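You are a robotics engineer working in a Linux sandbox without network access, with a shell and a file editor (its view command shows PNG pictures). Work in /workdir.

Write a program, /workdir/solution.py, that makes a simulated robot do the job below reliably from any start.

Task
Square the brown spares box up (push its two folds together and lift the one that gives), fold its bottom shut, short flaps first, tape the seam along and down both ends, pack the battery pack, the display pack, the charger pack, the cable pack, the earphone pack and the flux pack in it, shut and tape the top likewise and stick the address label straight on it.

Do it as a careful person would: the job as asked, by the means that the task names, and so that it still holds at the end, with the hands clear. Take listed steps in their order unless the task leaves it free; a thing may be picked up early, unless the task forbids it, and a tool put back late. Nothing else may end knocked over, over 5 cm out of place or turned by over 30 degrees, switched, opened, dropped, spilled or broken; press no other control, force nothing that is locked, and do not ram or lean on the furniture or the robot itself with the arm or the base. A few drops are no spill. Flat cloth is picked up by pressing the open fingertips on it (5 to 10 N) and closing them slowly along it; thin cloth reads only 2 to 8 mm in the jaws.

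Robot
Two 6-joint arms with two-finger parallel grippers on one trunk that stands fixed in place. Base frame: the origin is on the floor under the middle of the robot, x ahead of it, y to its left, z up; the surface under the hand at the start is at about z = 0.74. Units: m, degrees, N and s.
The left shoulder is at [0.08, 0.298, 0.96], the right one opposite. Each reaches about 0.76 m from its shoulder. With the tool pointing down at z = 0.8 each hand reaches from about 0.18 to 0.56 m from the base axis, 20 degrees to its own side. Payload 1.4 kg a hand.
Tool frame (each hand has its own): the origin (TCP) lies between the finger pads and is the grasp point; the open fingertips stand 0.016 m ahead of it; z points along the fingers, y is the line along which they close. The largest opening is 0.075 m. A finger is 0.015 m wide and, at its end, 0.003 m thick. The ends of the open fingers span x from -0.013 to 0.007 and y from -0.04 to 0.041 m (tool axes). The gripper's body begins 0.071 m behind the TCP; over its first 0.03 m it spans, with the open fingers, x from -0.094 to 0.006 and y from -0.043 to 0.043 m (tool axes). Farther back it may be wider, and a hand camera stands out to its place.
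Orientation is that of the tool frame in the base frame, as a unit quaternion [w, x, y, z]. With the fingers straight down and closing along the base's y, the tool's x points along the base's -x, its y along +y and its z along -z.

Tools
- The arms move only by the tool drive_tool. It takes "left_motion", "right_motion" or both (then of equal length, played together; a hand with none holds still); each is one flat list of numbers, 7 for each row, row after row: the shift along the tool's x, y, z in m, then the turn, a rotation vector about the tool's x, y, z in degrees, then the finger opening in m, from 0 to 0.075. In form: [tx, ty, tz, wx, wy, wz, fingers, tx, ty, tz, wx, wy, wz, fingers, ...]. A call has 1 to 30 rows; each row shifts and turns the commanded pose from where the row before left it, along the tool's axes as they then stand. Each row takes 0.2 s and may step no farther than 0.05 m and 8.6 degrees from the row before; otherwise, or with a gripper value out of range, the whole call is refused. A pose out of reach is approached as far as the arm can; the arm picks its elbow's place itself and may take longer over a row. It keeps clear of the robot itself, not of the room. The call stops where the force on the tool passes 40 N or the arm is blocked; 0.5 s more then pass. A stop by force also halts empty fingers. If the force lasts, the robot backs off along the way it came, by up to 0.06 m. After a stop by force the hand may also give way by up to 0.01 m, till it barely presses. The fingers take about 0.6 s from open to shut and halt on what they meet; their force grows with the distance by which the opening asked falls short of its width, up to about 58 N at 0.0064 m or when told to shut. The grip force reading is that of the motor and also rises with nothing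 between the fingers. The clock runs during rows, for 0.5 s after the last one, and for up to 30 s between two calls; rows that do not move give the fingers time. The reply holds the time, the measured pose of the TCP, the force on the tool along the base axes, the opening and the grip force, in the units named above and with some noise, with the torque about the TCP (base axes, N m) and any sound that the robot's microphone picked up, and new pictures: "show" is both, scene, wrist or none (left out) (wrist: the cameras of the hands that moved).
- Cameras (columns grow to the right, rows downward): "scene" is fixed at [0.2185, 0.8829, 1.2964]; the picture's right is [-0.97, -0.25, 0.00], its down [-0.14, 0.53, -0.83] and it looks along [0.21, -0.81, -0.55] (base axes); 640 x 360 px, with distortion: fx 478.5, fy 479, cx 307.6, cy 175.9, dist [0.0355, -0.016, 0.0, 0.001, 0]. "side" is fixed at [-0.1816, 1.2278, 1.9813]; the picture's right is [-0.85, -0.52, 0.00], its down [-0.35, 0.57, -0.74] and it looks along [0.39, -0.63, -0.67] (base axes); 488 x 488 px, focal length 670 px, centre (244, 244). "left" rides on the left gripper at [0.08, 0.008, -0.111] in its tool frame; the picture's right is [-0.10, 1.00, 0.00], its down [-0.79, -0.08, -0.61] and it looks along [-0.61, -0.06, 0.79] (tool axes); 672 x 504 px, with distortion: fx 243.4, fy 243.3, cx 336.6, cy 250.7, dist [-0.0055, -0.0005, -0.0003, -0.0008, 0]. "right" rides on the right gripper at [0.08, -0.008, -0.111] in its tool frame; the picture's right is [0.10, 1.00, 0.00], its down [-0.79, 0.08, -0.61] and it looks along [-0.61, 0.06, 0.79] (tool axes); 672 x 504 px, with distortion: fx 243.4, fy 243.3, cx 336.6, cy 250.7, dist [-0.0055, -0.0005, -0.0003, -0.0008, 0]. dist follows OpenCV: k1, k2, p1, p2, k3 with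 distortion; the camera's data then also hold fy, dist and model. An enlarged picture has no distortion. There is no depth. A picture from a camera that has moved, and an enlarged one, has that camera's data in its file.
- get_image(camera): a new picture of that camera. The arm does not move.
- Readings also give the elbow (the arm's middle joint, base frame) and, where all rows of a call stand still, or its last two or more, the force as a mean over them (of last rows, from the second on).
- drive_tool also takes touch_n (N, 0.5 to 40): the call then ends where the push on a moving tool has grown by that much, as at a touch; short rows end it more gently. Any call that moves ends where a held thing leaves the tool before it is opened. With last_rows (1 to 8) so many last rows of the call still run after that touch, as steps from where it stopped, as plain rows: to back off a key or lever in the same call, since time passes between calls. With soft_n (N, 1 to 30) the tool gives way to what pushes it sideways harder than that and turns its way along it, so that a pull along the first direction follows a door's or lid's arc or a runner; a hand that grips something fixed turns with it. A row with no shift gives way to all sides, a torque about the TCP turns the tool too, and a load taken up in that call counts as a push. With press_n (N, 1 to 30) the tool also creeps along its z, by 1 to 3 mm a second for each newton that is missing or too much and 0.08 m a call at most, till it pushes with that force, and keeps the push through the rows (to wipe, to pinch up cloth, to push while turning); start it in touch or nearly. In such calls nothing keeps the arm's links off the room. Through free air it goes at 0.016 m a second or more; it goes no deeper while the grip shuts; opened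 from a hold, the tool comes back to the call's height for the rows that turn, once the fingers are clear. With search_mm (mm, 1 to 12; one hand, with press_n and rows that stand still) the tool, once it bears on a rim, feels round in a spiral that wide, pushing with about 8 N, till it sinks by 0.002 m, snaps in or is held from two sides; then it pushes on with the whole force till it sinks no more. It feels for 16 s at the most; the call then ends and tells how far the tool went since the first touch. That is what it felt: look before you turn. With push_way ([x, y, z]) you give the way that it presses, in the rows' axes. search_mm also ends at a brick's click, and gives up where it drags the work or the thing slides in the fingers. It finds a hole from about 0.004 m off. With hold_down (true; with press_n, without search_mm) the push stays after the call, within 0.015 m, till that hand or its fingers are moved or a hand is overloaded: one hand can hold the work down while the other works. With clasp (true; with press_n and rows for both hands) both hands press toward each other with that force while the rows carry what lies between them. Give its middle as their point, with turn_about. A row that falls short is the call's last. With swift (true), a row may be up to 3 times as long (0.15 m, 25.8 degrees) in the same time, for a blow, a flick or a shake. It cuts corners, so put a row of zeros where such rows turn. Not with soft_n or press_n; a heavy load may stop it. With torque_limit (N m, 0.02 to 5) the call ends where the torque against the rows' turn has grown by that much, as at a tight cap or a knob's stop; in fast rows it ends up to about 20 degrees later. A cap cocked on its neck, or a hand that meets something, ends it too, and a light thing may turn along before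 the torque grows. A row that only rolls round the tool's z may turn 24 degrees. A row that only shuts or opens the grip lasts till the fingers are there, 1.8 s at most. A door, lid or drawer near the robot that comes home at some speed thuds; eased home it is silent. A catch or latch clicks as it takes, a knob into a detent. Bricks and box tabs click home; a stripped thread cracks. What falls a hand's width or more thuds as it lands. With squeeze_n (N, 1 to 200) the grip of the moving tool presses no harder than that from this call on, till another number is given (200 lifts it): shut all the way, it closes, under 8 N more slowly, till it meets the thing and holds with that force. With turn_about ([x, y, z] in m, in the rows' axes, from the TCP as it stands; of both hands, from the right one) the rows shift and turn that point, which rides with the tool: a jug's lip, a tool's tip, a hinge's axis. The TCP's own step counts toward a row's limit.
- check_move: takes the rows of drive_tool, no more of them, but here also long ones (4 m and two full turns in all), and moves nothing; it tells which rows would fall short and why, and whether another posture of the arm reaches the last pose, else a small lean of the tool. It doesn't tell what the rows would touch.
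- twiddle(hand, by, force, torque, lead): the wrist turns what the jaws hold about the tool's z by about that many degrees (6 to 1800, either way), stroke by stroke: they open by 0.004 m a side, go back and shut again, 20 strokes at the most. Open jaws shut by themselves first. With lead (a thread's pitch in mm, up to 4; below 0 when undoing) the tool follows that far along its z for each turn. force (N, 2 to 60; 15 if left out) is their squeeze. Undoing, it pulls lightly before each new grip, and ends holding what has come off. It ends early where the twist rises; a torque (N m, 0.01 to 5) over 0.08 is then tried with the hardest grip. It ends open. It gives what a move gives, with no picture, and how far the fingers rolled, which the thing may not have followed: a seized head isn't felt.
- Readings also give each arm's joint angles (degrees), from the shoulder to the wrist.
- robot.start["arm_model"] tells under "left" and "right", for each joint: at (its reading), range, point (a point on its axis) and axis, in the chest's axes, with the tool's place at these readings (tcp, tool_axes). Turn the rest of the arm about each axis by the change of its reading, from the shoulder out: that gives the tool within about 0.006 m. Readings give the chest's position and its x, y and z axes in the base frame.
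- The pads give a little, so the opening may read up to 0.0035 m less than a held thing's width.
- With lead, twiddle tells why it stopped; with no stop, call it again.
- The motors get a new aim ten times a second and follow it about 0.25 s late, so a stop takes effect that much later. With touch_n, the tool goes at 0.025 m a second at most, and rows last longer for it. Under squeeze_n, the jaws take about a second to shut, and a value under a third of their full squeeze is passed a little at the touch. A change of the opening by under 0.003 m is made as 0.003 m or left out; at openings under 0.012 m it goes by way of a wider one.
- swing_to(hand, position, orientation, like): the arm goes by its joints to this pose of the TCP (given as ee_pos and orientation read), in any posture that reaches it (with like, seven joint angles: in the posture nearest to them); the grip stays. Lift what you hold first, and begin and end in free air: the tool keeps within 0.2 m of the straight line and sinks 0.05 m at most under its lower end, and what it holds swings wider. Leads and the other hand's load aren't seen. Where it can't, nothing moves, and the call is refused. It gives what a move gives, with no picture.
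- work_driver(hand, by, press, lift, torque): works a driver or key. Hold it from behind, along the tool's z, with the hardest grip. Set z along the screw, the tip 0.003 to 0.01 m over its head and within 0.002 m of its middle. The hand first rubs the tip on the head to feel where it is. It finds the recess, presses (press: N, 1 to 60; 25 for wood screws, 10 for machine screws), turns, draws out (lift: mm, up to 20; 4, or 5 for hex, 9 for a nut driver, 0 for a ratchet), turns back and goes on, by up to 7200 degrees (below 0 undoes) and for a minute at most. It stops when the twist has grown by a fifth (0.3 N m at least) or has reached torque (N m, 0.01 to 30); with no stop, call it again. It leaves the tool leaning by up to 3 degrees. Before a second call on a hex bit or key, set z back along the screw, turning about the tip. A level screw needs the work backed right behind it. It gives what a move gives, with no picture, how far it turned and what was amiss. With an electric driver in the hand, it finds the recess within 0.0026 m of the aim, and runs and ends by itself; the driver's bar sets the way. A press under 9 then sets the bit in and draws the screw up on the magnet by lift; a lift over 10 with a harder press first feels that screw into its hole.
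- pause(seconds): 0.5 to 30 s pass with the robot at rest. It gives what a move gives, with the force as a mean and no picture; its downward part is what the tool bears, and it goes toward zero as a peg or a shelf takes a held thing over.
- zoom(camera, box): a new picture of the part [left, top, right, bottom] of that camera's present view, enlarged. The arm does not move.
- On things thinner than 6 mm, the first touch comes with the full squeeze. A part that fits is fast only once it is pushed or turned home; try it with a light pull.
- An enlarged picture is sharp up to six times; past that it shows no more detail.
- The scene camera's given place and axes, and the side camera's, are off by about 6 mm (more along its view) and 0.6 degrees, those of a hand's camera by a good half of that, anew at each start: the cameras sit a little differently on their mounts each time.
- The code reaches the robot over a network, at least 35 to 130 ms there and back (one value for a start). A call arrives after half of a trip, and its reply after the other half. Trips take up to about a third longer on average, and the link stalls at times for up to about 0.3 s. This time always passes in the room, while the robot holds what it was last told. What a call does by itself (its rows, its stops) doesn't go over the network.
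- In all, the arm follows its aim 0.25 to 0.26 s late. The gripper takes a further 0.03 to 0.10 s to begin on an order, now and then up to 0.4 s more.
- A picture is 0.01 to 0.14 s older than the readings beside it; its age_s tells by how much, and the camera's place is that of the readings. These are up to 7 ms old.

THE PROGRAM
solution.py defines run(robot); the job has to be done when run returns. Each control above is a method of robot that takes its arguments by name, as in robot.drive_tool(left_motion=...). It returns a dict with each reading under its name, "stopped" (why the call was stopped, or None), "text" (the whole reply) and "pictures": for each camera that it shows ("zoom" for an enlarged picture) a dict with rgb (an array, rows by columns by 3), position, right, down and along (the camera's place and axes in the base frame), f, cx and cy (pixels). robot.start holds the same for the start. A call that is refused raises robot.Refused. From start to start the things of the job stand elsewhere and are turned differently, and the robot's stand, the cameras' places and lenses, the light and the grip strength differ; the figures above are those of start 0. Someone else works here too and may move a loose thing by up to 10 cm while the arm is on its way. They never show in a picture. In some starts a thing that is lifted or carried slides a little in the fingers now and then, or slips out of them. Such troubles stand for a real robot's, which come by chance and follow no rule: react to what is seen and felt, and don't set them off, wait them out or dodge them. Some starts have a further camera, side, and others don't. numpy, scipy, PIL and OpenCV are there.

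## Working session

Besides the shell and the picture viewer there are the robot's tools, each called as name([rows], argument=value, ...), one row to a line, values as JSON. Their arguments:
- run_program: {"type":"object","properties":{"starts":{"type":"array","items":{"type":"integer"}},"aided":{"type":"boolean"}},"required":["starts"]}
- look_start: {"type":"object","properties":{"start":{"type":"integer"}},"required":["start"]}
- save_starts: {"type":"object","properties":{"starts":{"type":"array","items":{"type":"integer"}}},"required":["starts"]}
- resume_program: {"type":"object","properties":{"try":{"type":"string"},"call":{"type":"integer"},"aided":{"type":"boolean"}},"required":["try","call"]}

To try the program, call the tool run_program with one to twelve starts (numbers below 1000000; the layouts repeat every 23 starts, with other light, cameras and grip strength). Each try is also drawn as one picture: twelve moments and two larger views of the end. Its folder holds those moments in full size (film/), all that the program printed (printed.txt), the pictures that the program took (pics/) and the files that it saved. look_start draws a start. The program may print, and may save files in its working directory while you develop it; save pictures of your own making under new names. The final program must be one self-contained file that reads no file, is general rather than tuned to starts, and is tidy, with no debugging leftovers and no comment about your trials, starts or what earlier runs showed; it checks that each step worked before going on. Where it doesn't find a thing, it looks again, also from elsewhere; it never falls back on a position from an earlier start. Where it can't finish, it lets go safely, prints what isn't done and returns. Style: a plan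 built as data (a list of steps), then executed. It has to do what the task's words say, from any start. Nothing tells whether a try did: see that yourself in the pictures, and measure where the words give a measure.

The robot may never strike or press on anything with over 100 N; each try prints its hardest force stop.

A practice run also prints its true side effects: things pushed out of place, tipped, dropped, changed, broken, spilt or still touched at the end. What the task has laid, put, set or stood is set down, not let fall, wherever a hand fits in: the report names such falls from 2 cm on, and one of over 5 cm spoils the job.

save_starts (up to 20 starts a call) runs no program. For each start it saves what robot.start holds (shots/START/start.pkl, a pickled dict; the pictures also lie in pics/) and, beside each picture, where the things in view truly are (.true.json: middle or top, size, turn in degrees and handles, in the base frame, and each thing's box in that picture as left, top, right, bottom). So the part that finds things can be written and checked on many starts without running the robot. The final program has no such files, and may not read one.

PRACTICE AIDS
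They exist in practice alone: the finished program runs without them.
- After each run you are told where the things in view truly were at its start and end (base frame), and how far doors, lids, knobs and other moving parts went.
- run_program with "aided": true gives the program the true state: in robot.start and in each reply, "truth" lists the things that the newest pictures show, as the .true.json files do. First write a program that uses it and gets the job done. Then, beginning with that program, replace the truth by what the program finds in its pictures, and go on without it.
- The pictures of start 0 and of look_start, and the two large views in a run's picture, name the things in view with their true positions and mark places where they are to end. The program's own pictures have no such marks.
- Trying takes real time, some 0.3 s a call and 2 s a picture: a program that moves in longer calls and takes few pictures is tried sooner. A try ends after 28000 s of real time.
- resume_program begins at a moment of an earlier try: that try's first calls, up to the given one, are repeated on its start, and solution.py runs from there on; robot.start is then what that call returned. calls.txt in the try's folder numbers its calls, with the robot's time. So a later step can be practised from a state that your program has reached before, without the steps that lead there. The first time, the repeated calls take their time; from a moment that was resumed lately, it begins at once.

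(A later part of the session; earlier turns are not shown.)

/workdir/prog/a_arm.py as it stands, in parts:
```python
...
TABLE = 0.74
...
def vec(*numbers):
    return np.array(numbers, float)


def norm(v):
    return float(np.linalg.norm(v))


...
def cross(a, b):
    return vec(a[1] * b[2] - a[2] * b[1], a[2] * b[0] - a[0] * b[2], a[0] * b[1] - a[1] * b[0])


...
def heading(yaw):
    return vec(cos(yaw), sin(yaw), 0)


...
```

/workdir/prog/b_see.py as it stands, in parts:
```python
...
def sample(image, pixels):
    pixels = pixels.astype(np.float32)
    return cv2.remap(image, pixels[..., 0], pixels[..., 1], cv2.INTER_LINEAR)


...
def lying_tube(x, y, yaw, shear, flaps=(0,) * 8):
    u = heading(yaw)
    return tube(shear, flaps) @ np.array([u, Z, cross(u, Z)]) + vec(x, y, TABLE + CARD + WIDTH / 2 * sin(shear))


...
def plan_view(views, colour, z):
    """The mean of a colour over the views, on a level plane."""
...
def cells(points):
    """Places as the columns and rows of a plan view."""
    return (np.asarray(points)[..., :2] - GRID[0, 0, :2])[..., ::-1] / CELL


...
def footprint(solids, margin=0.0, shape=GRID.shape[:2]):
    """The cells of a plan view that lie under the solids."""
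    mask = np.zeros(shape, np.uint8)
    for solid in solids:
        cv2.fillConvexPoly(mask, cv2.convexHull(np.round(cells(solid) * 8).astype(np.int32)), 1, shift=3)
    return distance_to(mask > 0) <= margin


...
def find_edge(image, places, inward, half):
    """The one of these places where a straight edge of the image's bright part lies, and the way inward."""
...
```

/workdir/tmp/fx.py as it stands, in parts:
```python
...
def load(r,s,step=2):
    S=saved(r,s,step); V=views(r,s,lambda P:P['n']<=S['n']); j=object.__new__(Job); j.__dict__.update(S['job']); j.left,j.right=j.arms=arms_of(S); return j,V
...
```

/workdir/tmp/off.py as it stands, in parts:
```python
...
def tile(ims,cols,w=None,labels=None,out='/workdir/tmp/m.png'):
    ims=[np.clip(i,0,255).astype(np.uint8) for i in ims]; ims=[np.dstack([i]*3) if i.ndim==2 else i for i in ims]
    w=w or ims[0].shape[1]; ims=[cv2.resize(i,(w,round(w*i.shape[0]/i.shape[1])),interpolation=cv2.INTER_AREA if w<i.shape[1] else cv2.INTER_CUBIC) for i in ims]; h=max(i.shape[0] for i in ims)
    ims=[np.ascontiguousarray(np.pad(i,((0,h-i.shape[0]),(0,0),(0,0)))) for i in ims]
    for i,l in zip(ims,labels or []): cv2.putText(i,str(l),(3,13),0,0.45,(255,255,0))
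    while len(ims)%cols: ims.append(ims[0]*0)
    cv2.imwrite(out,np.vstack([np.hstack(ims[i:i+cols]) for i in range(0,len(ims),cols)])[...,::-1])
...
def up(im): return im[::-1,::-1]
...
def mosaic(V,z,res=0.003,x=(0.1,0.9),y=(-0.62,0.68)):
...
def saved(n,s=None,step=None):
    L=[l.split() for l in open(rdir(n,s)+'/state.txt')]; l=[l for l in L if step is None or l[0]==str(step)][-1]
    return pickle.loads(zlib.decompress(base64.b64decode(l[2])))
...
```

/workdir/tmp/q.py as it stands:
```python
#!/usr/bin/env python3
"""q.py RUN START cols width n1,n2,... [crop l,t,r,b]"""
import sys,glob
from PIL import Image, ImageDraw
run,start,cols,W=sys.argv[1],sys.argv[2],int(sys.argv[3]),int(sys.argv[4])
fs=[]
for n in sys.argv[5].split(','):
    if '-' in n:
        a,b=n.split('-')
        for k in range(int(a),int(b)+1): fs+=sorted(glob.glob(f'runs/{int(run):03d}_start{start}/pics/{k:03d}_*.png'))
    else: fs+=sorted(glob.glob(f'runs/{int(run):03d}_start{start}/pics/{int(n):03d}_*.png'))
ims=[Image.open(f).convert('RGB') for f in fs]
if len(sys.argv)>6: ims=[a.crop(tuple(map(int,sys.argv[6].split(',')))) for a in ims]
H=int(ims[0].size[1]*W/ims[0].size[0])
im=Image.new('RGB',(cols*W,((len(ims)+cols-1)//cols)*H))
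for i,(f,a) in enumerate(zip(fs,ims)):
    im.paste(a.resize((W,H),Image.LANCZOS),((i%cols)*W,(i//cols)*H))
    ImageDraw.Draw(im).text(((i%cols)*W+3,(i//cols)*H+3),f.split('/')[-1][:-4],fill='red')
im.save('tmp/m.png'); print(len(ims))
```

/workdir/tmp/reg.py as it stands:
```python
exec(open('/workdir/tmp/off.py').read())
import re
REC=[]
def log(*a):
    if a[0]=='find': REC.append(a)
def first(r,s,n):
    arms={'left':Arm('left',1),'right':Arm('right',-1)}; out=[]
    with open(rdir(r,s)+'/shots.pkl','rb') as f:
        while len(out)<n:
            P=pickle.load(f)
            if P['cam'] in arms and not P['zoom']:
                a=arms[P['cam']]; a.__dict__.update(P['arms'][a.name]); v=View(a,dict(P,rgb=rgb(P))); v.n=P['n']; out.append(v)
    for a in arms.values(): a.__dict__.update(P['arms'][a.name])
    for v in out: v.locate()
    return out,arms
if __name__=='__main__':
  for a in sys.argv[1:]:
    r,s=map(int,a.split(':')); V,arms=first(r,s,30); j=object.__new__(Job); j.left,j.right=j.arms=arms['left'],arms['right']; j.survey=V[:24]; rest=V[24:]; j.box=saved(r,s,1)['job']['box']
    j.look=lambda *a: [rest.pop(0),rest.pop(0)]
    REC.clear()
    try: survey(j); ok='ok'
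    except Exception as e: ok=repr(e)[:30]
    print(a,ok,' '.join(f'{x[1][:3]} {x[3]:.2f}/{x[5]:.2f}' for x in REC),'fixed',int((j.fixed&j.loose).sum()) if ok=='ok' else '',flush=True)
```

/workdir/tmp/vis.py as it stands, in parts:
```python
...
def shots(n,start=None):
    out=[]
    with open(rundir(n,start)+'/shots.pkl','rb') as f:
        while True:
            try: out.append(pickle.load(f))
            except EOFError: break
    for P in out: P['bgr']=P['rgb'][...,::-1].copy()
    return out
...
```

View /workdir/tmp/m.png

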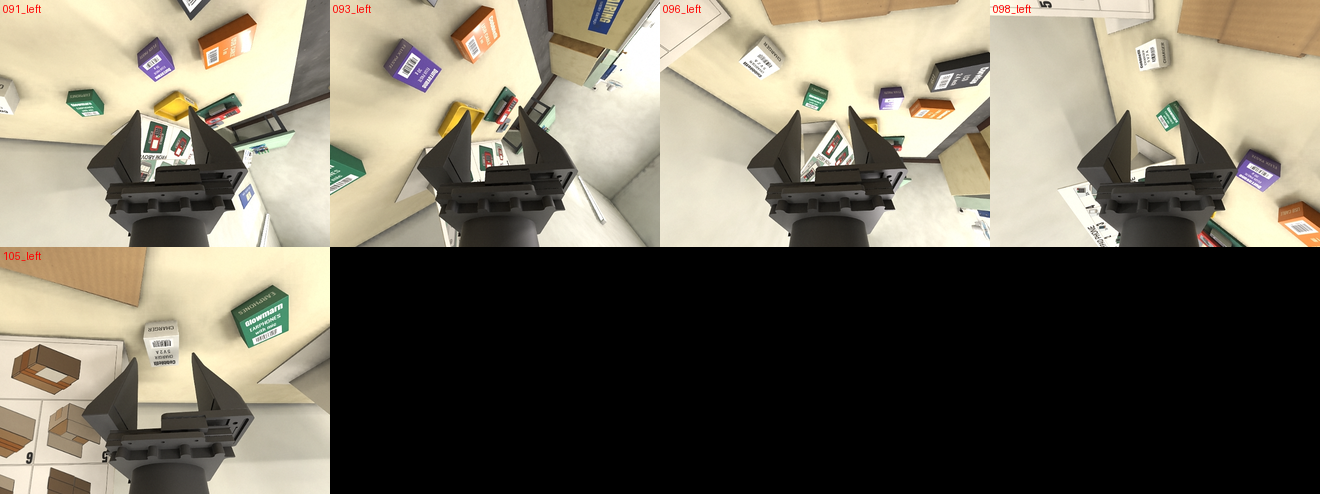

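run_program(starts=[148,153])

```text
start 148: the program ran to its end; ended at 78 s after 48 calls; force stops 0; side effects: none; picture: runs/109_start148/film.png
truly, at the start (base frame, m): brown spares box middle [0.411, 0.144, 0.742], turned -104.0 degrees; battery pack middle [0.229, 0.284, 0.751], turned 7.0 degrees; brown spares box inside top [0.37, 0.154, 0.818], turned -104.0 degrees; display pack middle [0.28, 0.389, 0.752], turned 90.0 degrees; charger pack middle [0.607, 0.253, 0.758], turned -81.0 degrees; cable pack middle [0.294, 0.489, 0.754], turned 71.0 degrees; earphone pack middle [0.559, 0.38, 0.755], turned 134.0 degrees; flux pack middle [0.423, 0.327, 0.756], turned -124.0 degrees; address label middle [0.483, -0.401, 0.815], turned -95.0 degrees; brown spares box back bottom flap middle [0.291, 0.02, 0.751], turned to 0.0 degrees (shut 90.0, open 0.0); brown spares box back wall middle [0.375, -0.001, 0.751], turned to 178.0 degrees (shut 90.0, open 0.0); brown spares box front bottom flap middle [0.327, 0.165, 0.742], turned to 0.0 degrees (shut 90.0, open 0.0); brown spares box left bottom flap middle [0.34, 0.198, 0.748], turned to 0.0 degrees (shut 90.0, open 0.0); brown spares box back top flap middle [0.459, -0.022, 0.751], turned to 0.0 degrees (shut 90.0, open 0.0); brown spares box left wall middle [0.42, 0.178, 0.748], turned to 2.0 degrees (shut 90.0, open 0.0); brown spares box front top flap middle [0.495, 0.123, 0.742], turned to 0.0 degrees (shut 90.0, open 0.0)
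truly, at the end (base frame, m): brown spares box middle [0.411, 0.144, 0.742], turned -104.0 degrees; battery pack middle [0.229, 0.284, 0.751], turned 7.0 degrees; brown spares box inside top [0.37, 0.154, 0.818], turned -104.0 degrees; display pack middle [0.28, 0.389, 0.752], turned 90.0 degrees; charger pack middle [0.607, 0.253, 0.758], turned -81.0 degrees; cable pack middle [0.294, 0.489, 0.754], turned 71.0 degrees; earphone pack middle [0.559, 0.38, 0.755], turned 134.0 degrees; flux pack middle [0.423, 0.327, 0.756], turned -124.0 degrees; address label middle [0.483, -0.401, 0.815], turned -95.0 degrees; red tape gun middle [0.384, -0.238, 0.769], turned -2.0 degrees; brown spares box left wall middle [0.42, 0.178, 0.748], turned to 2.0 degrees (shut 90.0, open 0.0); brown spares box left top flap middle [0.5, 0.158, 0.748], turned to 0.0 degrees (shut 90.0, open 0.0); brown spares box front top flap middle [0.495, 0.123, 0.742], turned to 0.0 degrees (shut 90.0, open 0.0); brown spares box left bottom flap middle [0.34, 0.198, 0.748], turned to 0.0 degrees (shut 90.0, open 0.0); brown spares box front bottom flap middle [0.327, 0.165, 0.742], turned to 0.0 degrees (shut 90.0, open 0.0); brown spares box back wall middle [0.375, -0.001, 0.751], turned to 178.0 degrees (shut 90.0, open 0.0)
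truly, parts that move: brown spares box back bottom flap turns from 90 (shut) to 0 (open) degrees: 0 at the start, 0 to 0 on the way, 0 at the end; brown spares box back wall turns from 90 (shut) to 0 (open) degrees: 178 at the start, 178 to 178 on the way, 178 at the end; brown spares box front bottom flap turns from 90 (shut) to 0 (open) degrees: 0 at the start, 0 to 0 on the way, 0 at the end; brown spares box left bottom flap turns from 90 (shut) to 0 (open) degrees: 0 at the start, 0 to 0 on the way, 0 at the end; brown spares box back top flap turns from 90 (shut) to 0 (open) degrees: 0 at the start, 0 to 0 on the way, 0 at the end; brown spares box left wall turns from 90 (shut) to 0 (open) degrees: 2 at the start, 2 to 2 on the way, 2 at the end; brown spares box front top flap turns from 90 (shut) to 0 (open) degrees: 0 at the start, 0 to 0 on the way, 0 at the end; brown spares box right wall turns from 90 (shut) to 0 (open) degrees: 2 at the start, 2 to 2 on the way, 2 at the end
The box is packed, taped and labelled.

start 153: the program ran to its end; ended at 138 s after 75 calls; force stops 0; side effects: none; picture: runs/109_start153/film.png
truly, at the start (base frame, m): brown spares box middle [0.291, 0.045, 0.742], turned -82.0 degrees; battery pack middle [0.225, 0.256, 0.751], turned 152.0 degrees; brown spares box inside top [0.25, 0.039, 0.818], turned -82.0 degrees; display pack middle [0.292, 0.354, 0.752], turned -86.0 degrees; charger pack middle [0.503, 0.237, 0.758], turned 2.0 degrees; cable pack middle [0.375, 0.263, 0.754], turned -150.0 degrees; earphone pack middle [0.554, 0.403, 0.755], turned -114.0 degrees; flux pack middle [0.473, 0.057, 0.756], turned -135.0 degrees; address label middle [0.622, -0.381, 0.815], turned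 -114.0 degrees; brown spares box left wall middle [0.286, 0.08, 0.748], turned to 2.0 degrees (shut 90.0, open 0.0); brown spares box front bottom flap middle [0.206, 0.032, 0.742], turned to 0.0 degrees (shut 90.0, open 0.0); brown spares box back wall middle [0.313, -0.104, 0.751], turned to 178.0 degrees (shut 90.0, open 0.0); brown spares box left bottom flap middle [0.205, 0.068, 0.748], turned to 0.0 degrees (shut 90.0, open 0.0); brown spares box back bottom flap middle [0.227, -0.116, 0.751], turned to 0.0 degrees (shut 90.0, open 0.0); brown spares box front top flap middle [0.377, 0.057, 0.742], turned to 0.0 degrees (shut 90.0, open 0.0); brown spares box left top flap middle [0.368, 0.091, 0.748], turned to 0.0 degrees (shut 90.0, open 0.0)
truly, at the end (base frame, m): brown spares box middle [0.291, 0.045, 0.742], turned -82.0 degrees; battery pack middle [0.225, 0.256, 0.751], turned 152.0 degrees; brown spares box inside top [0.25, 0.039, 0.818], turned -82.0 degrees; display pack middle [0.292, 0.354, 0.752], turned -86.0 degrees; charger pack middle [0.503, 0.237, 0.758], turned 2.0 degrees; cable pack middle [0.375, 0.263, 0.754], turned -150.0 degrees; earphone pack middle [0.554, 0.403, 0.755], turned -114.0 degrees; flux pack middle [0.473, 0.057, 0.756], turned -135.0 degrees; address label middle [0.622, -0.381, 0.815], turned -114.0 degrees; red tape gun middle [0.375, -0.305, 0.769], turned 23.0 degrees; brown spares box right bottom flap middle [0.236, -0.15, 0.744], turned to -0.0 degrees (shut 90.0, open 0.0); brown spares box right wall middle [0.318, -0.139, 0.744], turned to 2.0 degrees (shut 90.0, open 0.0); brown spares box back wall middle [0.313, -0.104, 0.751], turned to 178.0 degrees (shut 90.0, open 0.0); brown spares box back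 bottom flap middle [0.227, -0.116, 0.751], turned to 0.0 degrees (shut 90.0, open 0.0); brown spares box right top flap middle [0.399, -0.127, 0.744], turned to -0.0 degrees (shut 90.0, open 0.0); brown spares box left wall middle [0.286, 0.08, 0.748], turned to 2.0 degrees (shut 90.0, open 0.0)
truly, parts that move: brown spares box left wall turns from 90 (shut) to 0 (open) degrees: 2 at the start, 2 to 2 on the way, 2 at the end; brown spares box front bottom flap turns from 90 (shut) to 0 (open) degrees: 0 at the start, 0 to 0 on the way, 0 at the end; brown spares box back wall turns from 90 (shut) to 0 (open) degrees: 178 at the start, 178 to 178 on the way, 178 at the end; brown spares box left bottom flap turns from 90 (shut) to 0 (open) degrees: 0 at the start, 0 to 0 on the way, 0 at the end; brown spares box back bottom flap turns from 90 (shut) to 0 (open) degrees: 0 at the start, 0 to 0 on the way, 0 at the end; brown spares box front top flap turns from 90 (shut) to 0 (open) degrees: 0 at the start, 0 to 0 on the way, 0 at the end; brown spares box left top flap turns from 90 (shut) to 0 (open) degrees: 0 at the start, 0 to 0 on the way, 0 at the end; brown spares box right top flap turns from 90 (shut) to 0 (open) degrees: -0 at the start, -0 to -0 on the way, -0 at the end
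Could not find the other things: the tape gun, the label or a pack was not found.
Not done: find the other things; move the packs out of the way; square the box up; stand it bottom up; fold the short bottom flaps; lay the tape gun ready; turn the box for taping; fold the long bottom flaps; tape the bottom; turn the box over; stand it for packing; pack the battery pack; pack the display pack; pack the charger pack; pack the cable pack; pack the earphone pack; pack the flux pack; turn the box for its short flaps; fold the short top flaps; turn the box for taping; fold the long top flaps; tape the top; turn the box for the label; put the tape gun back; stick the label on; smooth the label down.
```

```bash
cd /workdir && cut -c1-130 runs/109_start153/log.txt | head -32; ls runs/108_start148/pics | grep png | tail -14 | tr '\n' ' '; python3 tmp/q.py 108 148 4 330 106-125
```

```text
[0] ==== 0 find the box  clock 0
[7] rough [0.304 -0.04 -78] ([0.2948 -0.02438 -80.94 2] [0.007218 0.004688 0.8552 0.009999] 0.9513 293)
[40] fine ([0.3007 -0.02571 -81.85 2] [9.998e-05 9.996e-05 0.01997 0.009994] 0.8394 2138)
[40] done T: c= front=None yaw=None tilt=None th=[]  cpu 4.344
[40] ==== 1 find the other things  clock 68.3
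[50] find scarlet [0.424 -0.028 44] 0.007531 [0.4221 -0.03024 44.58] 0.0005371 1
[50] find scarlet [0.78 -0.08 52] 0.001275 [0.7776 -0.07948 55.16] 0.0007468 1
[50] find scarlet [0.428 0.04 44] 0.001197 [0.4255 0.04276 48.75] 0.0006053 1
[50] find scarlet [0.456 -0.324 44] 0.0004487 [0.4571 -0.3095 32.13] 0.02401 28
[50] find scarlet [0.744 -0.12 124] 9.375e-05 [0.744 -0.12 124] 0 0
[50] find white [0.62 -0.376 -110] 0.8399 [0.6186 -0.3772 -114.3] 0.974 524
[60] find scarlet [0.428 -0.028 44] 0.01227 [0.4308 -0.02943 40.2] 0.001988 1
[60] find scarlet [0.772 -0.084 76] 0.0009585 [0.772 -0.084 76] 0 0
[60] find scarlet [0.428 0.028 44] 0.0006585 [0.428 0.028 44] 0 0
[60] find scarlet [0.452 -0.328 44] 0.0002078 [0.452 -0.328 44] 0 0
[60] find scarlet [0.764 -0.228 44] 0.0001322 [0.764 -0.228 44] 0 0
[60] find white [0.62 -0.376 -110] 0.8586 [0.6192 -0.3777 -114.4] 1 266
[70] find scarlet [0.42 -0.012 44] 0.0142 [0.42 -0.012 44] 0 0
[70] find scarlet [0.78 -0.076 76] 0.0008852 [0.7842 -0.07666 81.57] 0.000969 1
[70] find scarlet [0.428 0.028 44] 0.0007615 [0.428 0.028 44] 0 0
[70] find scarlet [0.452 -0.324 44] 0.000457 [0.4562 -0.3225 41.22] 0.001355 1
[70] find scarlet [0.792 -0.184 44] 0.0002217 [0.7901 -0.1818 47.66] 0.001134 1
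[70] find white [0.62 -0.38 -110] 0.8563 [0.6192 -0.3781 -114.3] 1 419
[70] TROUBLE the tape gun, the label or a pack was not found
093_left.png 096_left.png 098_left.png 105_left.png 114_left.png 117_left.png 119_left.png 121_left.png 123_left.png 126_left.png 128_left.png 131_left.png 133_left.png 135_left.png 5
```

View /workdir/tmp/m.png

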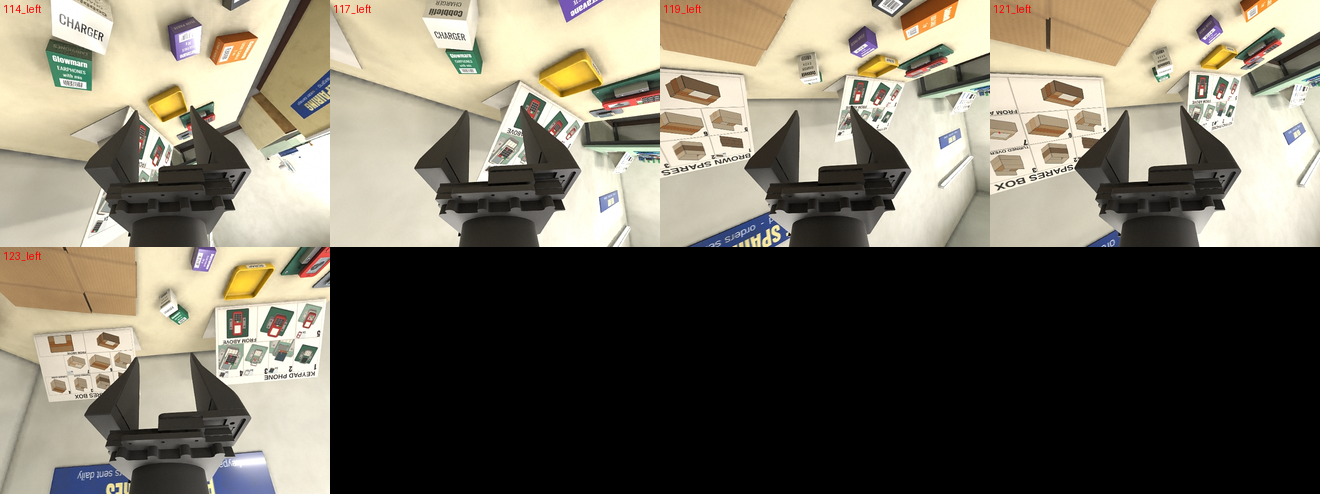

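```bash
cd /workdir && cat > tmp/d153.py <<'E'
__name__='x'
exec(open('/workdir/tmp/reg.py').read())
V,arms=first(109,153,30)
top=plan_view(V,tabletop,TABLE)
near, way = find_edge(top, [vec(x, 0, 0) for x in np.arange(0.11, 0.48, 0.002)], 0, 0.42); print(near,way,[a.cast for a in arms.values()])
tile([mosaic(V,TABLE),up(top)*255,up(plan_view(V,brown,TABLE))*255],3,440)
E
python3 tmp/d153.py
```

```text
[0.428 0.    0.   ] [0.9903 0.1392 0.    ] [array([-0.007 ,  0.0923,  5.0381]), array([0.0325, 0.0953, 5.2001])]
```

View /workdir/tmp/m.png

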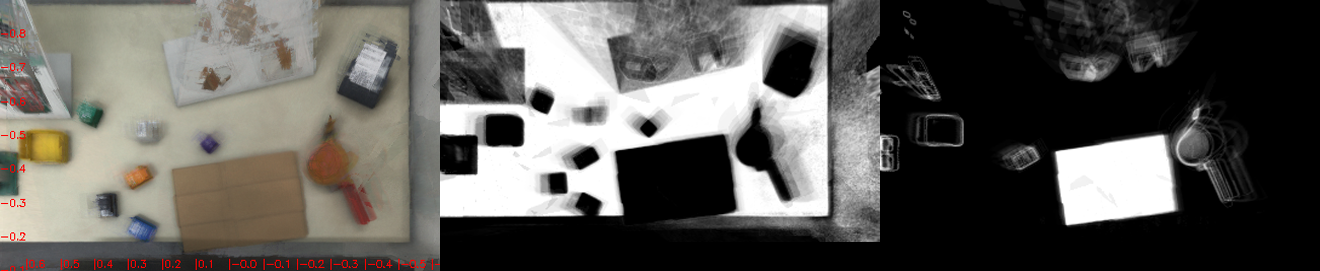

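```bash
cd /workdir && cat > tmp/edges.py <<'E'
__name__='x'
exec(open('/workdir/tmp/reg.py').read())
seen=set(); L=[]
for d in sorted(glob.glob('/workdir/runs/*/shots.pkl'),reverse=True):
    r,s=map(int,re.findall(r'(\d+)_start(\d+)',d)[0])
    if r<88 or s in seen: continue
    try: S=saved(r,s,1)
    except Exception: continue
    seen.add(s); L.append((r,s,S['job']['box']))
k=int(sys.argv[1]); out={}
for r,s,box in L[k::2]:
    V,arms=first(r,s,30); out[r,s]=(plan_view(V,tabletop,TABLE).astype(np.float16),box)
pickle.dump(out,open(f'/workdir/tmp/tops{k}.pkl','wb'))
E
(python3 tmp/edges.py 0 &); python3 tmp/edges.py 1; sleep 5
cat > tmp/edges2.py <<'E'
exec(open('/workdir/tmp/off.py').read())
D={**pickle.load(open('tmp/tops0.pkl','rb')),**pickle.load(open('tmp/tops1.pkl','rb'))}
def scan(image,places,inward,half,gap=0.008):
    def contrast(place,way):
        points = place + np.linspace(-half, half, 80)[:, None] * cross(Z, way)
        return np.nansum(np.diff(sample(image, cells([points - gap * way, points + gap * way])), axis=0))
    C=np.array([[contrast(p,heading(inward+t)) for t in range(-10,11)] for p in places]); i,j=np.unravel_index(C.argmax(),C.shape)
    far=np.linalg.norm(np.array(places)-places[i],axis=1)>0.03
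    return places[i],heading(inward+j-10),C.max(),C[far].max(),j-10
rows=[]
for (r,s),(top,box) in sorted(D.items(),key=lambda k:k[0][1]%23):
    top=top.astype(np.float32); m=np.where(footprint(lying_tube(*box),0.012),np.float32('nan'),top)
    o=scan(top,[vec(x,0,0) for x in np.arange(0.11,0.48,0.002)],0,0.42)
    n=scan(m,[vec(x,0,0) for x in np.arange(0.11,0.48,0.002)],0,0.5)
    w=scan(m,[n[0]+0.3*n[1]+y*Y for y in np.arange(-0.64,-0.3,0.002)],90,0.27)
    rows.append(f'{s%23:2d}/{s:3d} old {o[2]:2.0f}:{o[3]:2.0f} new {n[0][0]:.3f} {n[4]:2d} {n[2]:2.0f}:{n[3]:2.0f} side {w[0][1]:.3f} {w[4]:2d} {w[2]:2.0f}:{w[3]:2.0f}')
h=(len(rows)+1)//2
for a,b in zip(rows[:h],rows[h:]+['']): print(a,' | ',b)
E
python3 tmp/edges2.py
```

```text
 0/ 92 old 39:16 new 0.276  0 41:16 side -0.488  0 38:19  |  11/ 11 old 39:13 new 0.332  0 37:14 side -0.436  0 42:14
 0/138 old 41:16 new 0.276  0 44:16 side -0.492  0 39:15  |  11/ 34 old 41:15 new 0.328  0 40:16 side -0.436  0 44:17
 0/ 23 old 44:16 new 0.276  0 47:17 side -0.492  0 42:18  |  12/127 old 44:30 new 0.236  0 44:15 side -0.440  0 42:15
 1/139 old 74:14 new 0.184  0 70:18 side -0.532  0 45:16  |  12/ 58 old 44:29 new 0.234  0 43:15 side -0.434  1 53:18
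 1/ 24 old 73:16 new 0.186  0 70:17 side -0.532  0 42:15  |  12/ 12 old 44:30 new 0.234  0 43:15 side -0.436  0 48:16
 1/ 93 old 72:15 new 0.188  1 69:18 side -0.531  0 43:15  |  13/128 old 78:14 new 0.276  0 73:14 side -0.436  0 45:14
 2/ 48 old 77:14 new 0.288  0 75:16 side -0.544  0 52:32  |  13/ 59 old 79:14 new 0.280  0 75:15 side -0.436  0 44:13
 2/140 old 76:14 new 0.292  0 72:15 side -0.540 -1 49:34  |  13/ 13 old 76:14 new 0.276  0 72:14 side -0.440  0 42:12
 2/ 25 old 79:14 new 0.288  0 75:16 side -0.540  0 49:33  |  14/ 60 old 76:15 new 0.280  0 72:15 side -0.444  0 61:13
 3/141 old 77:33 new 0.192  1 77:16 side -0.527  1 42:17  |  14/129 old 73:15 new 0.280  0 69:15 side -0.440 -1 56:12
 3/ 95 old 76:32 new 0.192  1 76:17 side -0.527  1 42:17  |  15/153 old 37:30 new 0.180  0 34:15 side -0.532  0 56: 9
 3/ 26 old 76:33 new 0.194  1 77:16 side -0.527  1 41:16  |  15/130 old 37:37 new 0.182  0 39:15 side -0.532  0 57:12
 4/ 27 old 71:16 new 0.190  0 63:15 side -0.436  1 67:13  |  15/ 61 old 38:37 new 0.182  0 40:16 side -0.532  0 59:11
 4/142 old 71:16 new 0.190  0 64:16 side -0.436  0 68:10  |  16/ 16 old 43:38 new 0.240  0 46:16 side -0.536  0 43:17
 4/ 73 old 75:13 new 0.188  0 67:16 side -0.436  0 71:11  |  16/131 old 43:38 new 0.240  0 46:15 side -0.536  1 39:16
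 4/ 50 old 69:16 new 0.190  0 61:14 side -0.436  1 58: 9  |  16/108 old 41:38 new 0.244  0 43:16 side -0.536  0 39:17
 5/143 old 56:15 new 0.284  0 53:14 side -0.532  0 36:13  |  17/132 old 45:34 new 0.144  1 43:15 side -0.435  1 38:11
 5/ 51 old 56:15 new 0.282  0 54:14 side -0.536  0 38:13  |  17/109 old 44:35 new 0.146  1 42:16 side -0.431  1 44:12
 5/ 28 old 54:15 new 0.282  0 51:14 side -0.536  0 36:13  |  17/ 17 old 45:34 new 0.146  1 43:16 side -0.433  1 44:10
 6/ 29 old 69:31 new 0.180  1 58:16 side -0.535  1 41:18  |  18/ 18 old 52:13 new 0.232  0 45:15 side -0.440  0 48:14
 6/144 old 69:32 new 0.180  1 59:16 side -0.535  0 41:17  |  18/133 old 44:14 new 0.234  0 39:15 side -0.440  0 46:12
 6/121 old 62:32 new 0.180  1 54:14 side -0.535  0 43:17  |  18/110 old 51:14 new 0.234  0 45:15 side -0.440  0 41:12
 6/ 98 old 70:29 new 0.180  1 62:16 side -0.533  1 44:16  |  19/134 old 71:14 new 0.284  0 66:17 side -0.484  0 37:17
 7/145 old 77:14 new 0.188  0 75:17 side -0.488  0 46:14  |  19/111 old 69:13 new 0.284  0 64:16 side -0.484  0 42:17
 7/ 53 old 75:13 new 0.192  0 74:17 side -0.488  0 44:12  |  19/ 19 old 69:14 new 0.284  0 63:17 side -0.484  0 41:17
 7/  7 old 73:14 new 0.192  0 72:18 side -0.488  0 42:15  |  20/ 66 old 44:13 new 0.140  0 40:15 side -0.484 -1 47:12
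 8/ 54 old 43:33 new 0.220  0 44:14 side -0.488  0 39:15  |  20/ 43 old 56:13 new 0.140  0 49:13 side -0.488 -1 48:14
 9/ 55 old 78:13 new 0.340  0 73:16 side -0.444  0 39:13  |  20/135 old 44:15 new 0.144  0 41:17 side -0.490 -1 48:13
10/125 old 73:17 new 0.182  1 72:16 side -0.483  1 37:13  |  20/112 old 46:15 new 0.140  0 43:18 side -0.488 -1 46:11
10/148 old 61:16 new 0.184  0 60:18 side -0.482  1 44:12  |  21/136 old 77:15 new 0.240  0 74:16 side -0.584  0 59:23
10/ 56 old 73:18 new 0.180  0 72:16 side -0.482  1 38:13  |  21/113 old 76:14 new 0.240  0 73:15 side -0.580  0 59:23
10/ 10 old 73:20 new 0.176  0 72:17 side -0.484  0 44:16  |  22/137 old 78:14 new 0.276  0 78:15 side -0.588  0 36:16
11/103 old 41:14 new 0.332  0 39:14 side -0.436  0 44:17  |  22/114 old 75:14 new 0.272  0 74:16 side -0.584  1 35:15
```

```bash
cd /workdir && ls prog tmp | head -80 && wc -l prog/*.py && cat prog/c_job.py
```

```text
prog:
a_arm.py
b_see.py
c_job.py
d_packs.py
dev.py
e_square.py
f_flaps.py
g_gun.py
h_tape.py
i_pack.py
j_label.py
z_plan.py

tmp:
M.pkl
a.py
c1.py
c2.py
c3.py
c4.py
d121.py
d129.py
d153.py
d50.py
e91.py
e92.py
e93.py
e94.py
e95.py
e96.py
e97.py
ed.py
edges.py
edges2.py
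ends.py
ex.py
f1.py
fe.py
final_v1.py
final_v2.py
final_v3.py
final_v4.py
fx.py
fy.py
fz.py
g.py
g1.py
g9.py
hm.py
jobs.pkl
jobs.py
k.py
k2.py
k3.py
k4.py
k5.py
k6.py
l20.py
l21.py
l22.py
lab.py
lab2.py
lay.py
m.py
m1.png
m2.png
mine.py
mkjobs.py
mont.py
off.py
ov.py
p.py
q.py
q2.py
q3.py
r1.txt
reg.py
s1.py
s2.py
   370 prog/a_arm.py
   389 prog/b_see.py
   136 prog/c_job.py
   188 prog/d_packs.py
   124 prog/dev.py
   296 prog/e_square.py
   138 prog/f_flaps.py
   221 prog/g_gun.py
   210 prog/h_tape.py
   128 prog/i_pack.py
   155 prog/j_label.py
    55 prog/z_plan.py
  2410 total
# ---------------------------------------------------------------- the job


class Job:
    """What is known about the things on the table, and the ways to look at them."""

    def __init__(self, robot):
        self.body = Body(robot)
        self.left, self.right = self.arms = self.body.arms
        self.stock = {arm: Viewpoints(arm) for arm in self.arms}
        self.survey, self.drags = [], []
        self.box = self.middle = self.grip = self.carried = None
        self.flaps, self.floor = np.zeros(8), LOW_CLEAR

    def box_outline(self):
        return box_shape(self.middle, self.flaps, *self.box)

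    def picture(self, arm):
        return View(arm, self.body.call('get_image', camera=arm.name)['pictures'][arm.name])

    def look(self, targets, avoid=(), floor=None, stand=None):
        """Takes each hand to where it sees its points, and a picture there."""
        floor = floor or self.floor
        self.body.rise(*targets, height=floor + 0.01)
        self.body.swing({arm: self.stock[arm].best(points, floor, stand, [view.reading for view in avoid if view.arm is arm])
                         for arm, points in targets.items()}, floor)
        return [self.picture(arm) for arm in targets]

    def hover(self, goals):
        return self.body.hover(goals, self.floor + 0.01)

    def rise(self, *arms):
        return self.body.rise(*arms, height=self.floor + 0.01)

    def park(self, *arms):
        """Takes the hands up and out to their own sides."""
        if arms:
            self.hover({arm: Goal(vec(0.3, 0.28 * arm.side, 0.98), frame(0.35 * X - Z, -X)) for arm in arms})

    def sight(self, arm, shapes, colour, pose, yaws, region):
        """Looks at a thing where it was last seen, and farther round if it is not there. Tells its pose and which shape it shows."""
        views = []
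        for reach, leniency in ((0.04, 0), (0.13, 0), (0.13, 0), (0.3, 0), (0.13, 0.15)):
            around = patch(-reach, reach, -reach, reach) + level(pose, 0)
            for _ in range(2):
                views += self.look({arm: around}, views)
            for kind, shape in enumerate(shapes):
                likely = ramp(range_from(pose) - radius_of(shape), 10 * reach, 0) * (range_from(pose) < reach + 0.16 + leniency)
                found = find(views, shape, colour, region * likely, yaws, leniency)
                if found is not None:
                    return found, kind
        raise Trouble('it is not where it was')


def balance(views, measure, tint):
    """Sets each camera's colour cast so that what is measured in its views has this tint, as a rule."""
    for arm in {view.arm for view in views}:
        arm.cast = arm.cast + np.median(np.hstack([measure(view).reshape(3, -1) for view in views if view.arm is arm]), 1) - tint


def find(views, shape, colour, region, yaws, leniency=0.0):
    """The place and yaw of a thing that lies on the table within the region, or None."""
    low, high = np.concatenate(shape).min(0), np.concatenate(shape).max(0)
    body = printed(colour) if low[2] == 0 else colour
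    image = plan_view(views, body, TABLE + high[2]) * region
    if body is not colour:
        tinted = cv2.GaussianBlur(plan_view(views, colour, TABLE + high[2] / 2), (0, 0), 0.015 / CELL)
        image = image * plan_view(views, body, TABLE + 0.003) * ramp(tinted, 0.05, 0.25)
    for _ in range(5):
        guess, score = find_shape(image, shape, yaws)
        turns = (0, 90) if 0 < abs((high - low) @ (X - Y)) < 0.035 else (0,)
        fit = max((align(views, lambda *pose: placed(shape, *pose), guess + turn * Z, (0.015, 0.015, 20), body, (20, 14, 8, 5, 3, 3), spacing=4)
                   for turn in turns), key=lambda fit: fit.share)
        log('find', colour.__name__, guess, score, fit.values, fit.share, fit.count)
        if score > 0.15 and fit.share + leniency > np.interp(score, (0.45, 0.65), (0.6, 0.4)) and fit.count > 15:
            return fit.values
        image = image * ~footprint(placed(shape, *guess), 0.01)
    return None


def calibrate(job):
    """Finds the flat box, and from many views of it the errors of the joints and camera mounts."""
    for arm in job.arms:
        arm.opening = 0
    views, middle = [], patch(0.2, 0.66, -0.26, 0.3)
    for _ in range(2):
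        views += job.look({arm: middle for arm in job.arms}, views, CLEAR)
    balance(views, lambda view: view.tints()[:, 440:500, 300:400], GRIPPER_TINT)
    rough = find_shape(plan_view(views, brown, TABLE + 0.008), lying_tube(0, 0, 0, 2), range(-150, 30, 4))[0]
    fit = align(views, lying_tube, (*rough, 2), (0.02, 0.02, 5, 0.01), brown, (30, 22, 14, 8, 5, 3, 3))
    log('rough', rough, fit[:4])
    corners = lying_tube(*fit.values).reshape(-1, 3)
    corners = corners[cv2.convexHull(corners[:, :2].astype(np.float32), returnPoints=False)[:, 0]]
    for k in range(10):
        ends = {arm: corners[corners[:, 1] * arm.side > fit.values[1] * arm.side] for arm in job.arms}
        views += job.look({arm: corners if k < 5 else ends[arm] for arm in job.arms}, views)
    inside = placed([patch(-0.15, 0.15, -0.09, 0.09, 0.008)], *fit.values[:3])[0][None]
    balance(views, lambda view: view.tints_at(inside), CARD_TINT)
    fit = align(views, lying_tube, fit.values, (0.02, 0.02, 5, 0.01), brown, (30, 22, 14, 8, 5))
    fit = align(views, lying_tube, fit.values, (1e-4, 1e-4, 0.02, 0.01), brown, (30, 22, 14, 8, 5, 3, 3), learn=True)
    log('fine', fit[:4])
    job.survey, job.box = views, fit.values


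def fixtures(job, top):
    """The cells that are off the table or under something that is not to be moved."""
    movable = [placed(pack_shape(PACKS[name]), *pose)[0] for name, pose in job.packs.items()]
    taken = (top < 0.6) & ~footprint([*movable, *lying_tube(*job.box), *placed(GUN_OUTLINE, *job.gun)], 0.025) & job.table
    taken |= footprint(placed(LABEL_SHAPE, *job.label))
    return ~job.table | (GRID[..., 1] > 0.6) | (cv2.morphologyEx(taken.astype(np.uint8), cv2.MORPH_OPEN, np.ones((11, 11))) > 0)


def survey(job):
    """Looks over the table till its edges, the tape gun, the label and all packs are found."""
    views, sides = [], {job.left: patch(0.2, 0.75, 0.05, 0.6), job.right: patch(0.22, 0.78, -0.5, 0)}
    for leniency in (0, 0, 0.15):
        for _ in range(3):
            views += job.look(sides, views, CLEAR)
        seen = job.survey + views
        top = plan_view(seen, tabletop, TABLE)
        near, way = find_edge(top, [vec(x, 0, 0) for x in np.arange(0.11, 0.48, 0.002)], 0, 0.42)
        side, left = find_edge(top, [near + 0.3 * way + y * Y for y in np.arange(-0.64, -0.3, 0.002)], 90, 0.27)
        job.edge, job.wall, job.depth = near[0], side[1], (GRID - near) @ way
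        job.table = (job.depth > 0) & (job.depth < 0.65) & ((GRID - side) @ left > 0)
        job.gun = find(seen, GUN_SHAPE, scarlet, job.table & (GRID[..., 1] < 0.1), range(-180, 180, 8))
        job.label = find(seen, LABEL_SHAPE, white, job.table & (GRID[..., 1] < job.wall + 0.26), range(-180, 0, 10))
        if job.gun is not None and job.label is not None:
            job.loose = job.table & (job.depth < 0.5) & (GRID[..., 1] > job.wall + 0.25) & (GRID[..., 1] < 0.66)
            job.loose &= ~footprint(placed(GUN_SHAPE, *job.gun), 0.04)
            job.packs = {name: find(seen, pack_shape(pack), pack.colour, job.loose, range(0, 180, 15), leniency) for name, pack in PACKS.items()}
            log('survey', job.edge, job.wall, job.gun, job.label, job.packs)
            if all(pose is not None for pose in job.packs.values()):
                job.fixed = fixtures(job, top)
                return
        job.survey = []
    raise Trouble('the tape gun, the label or a pack was not found')
```

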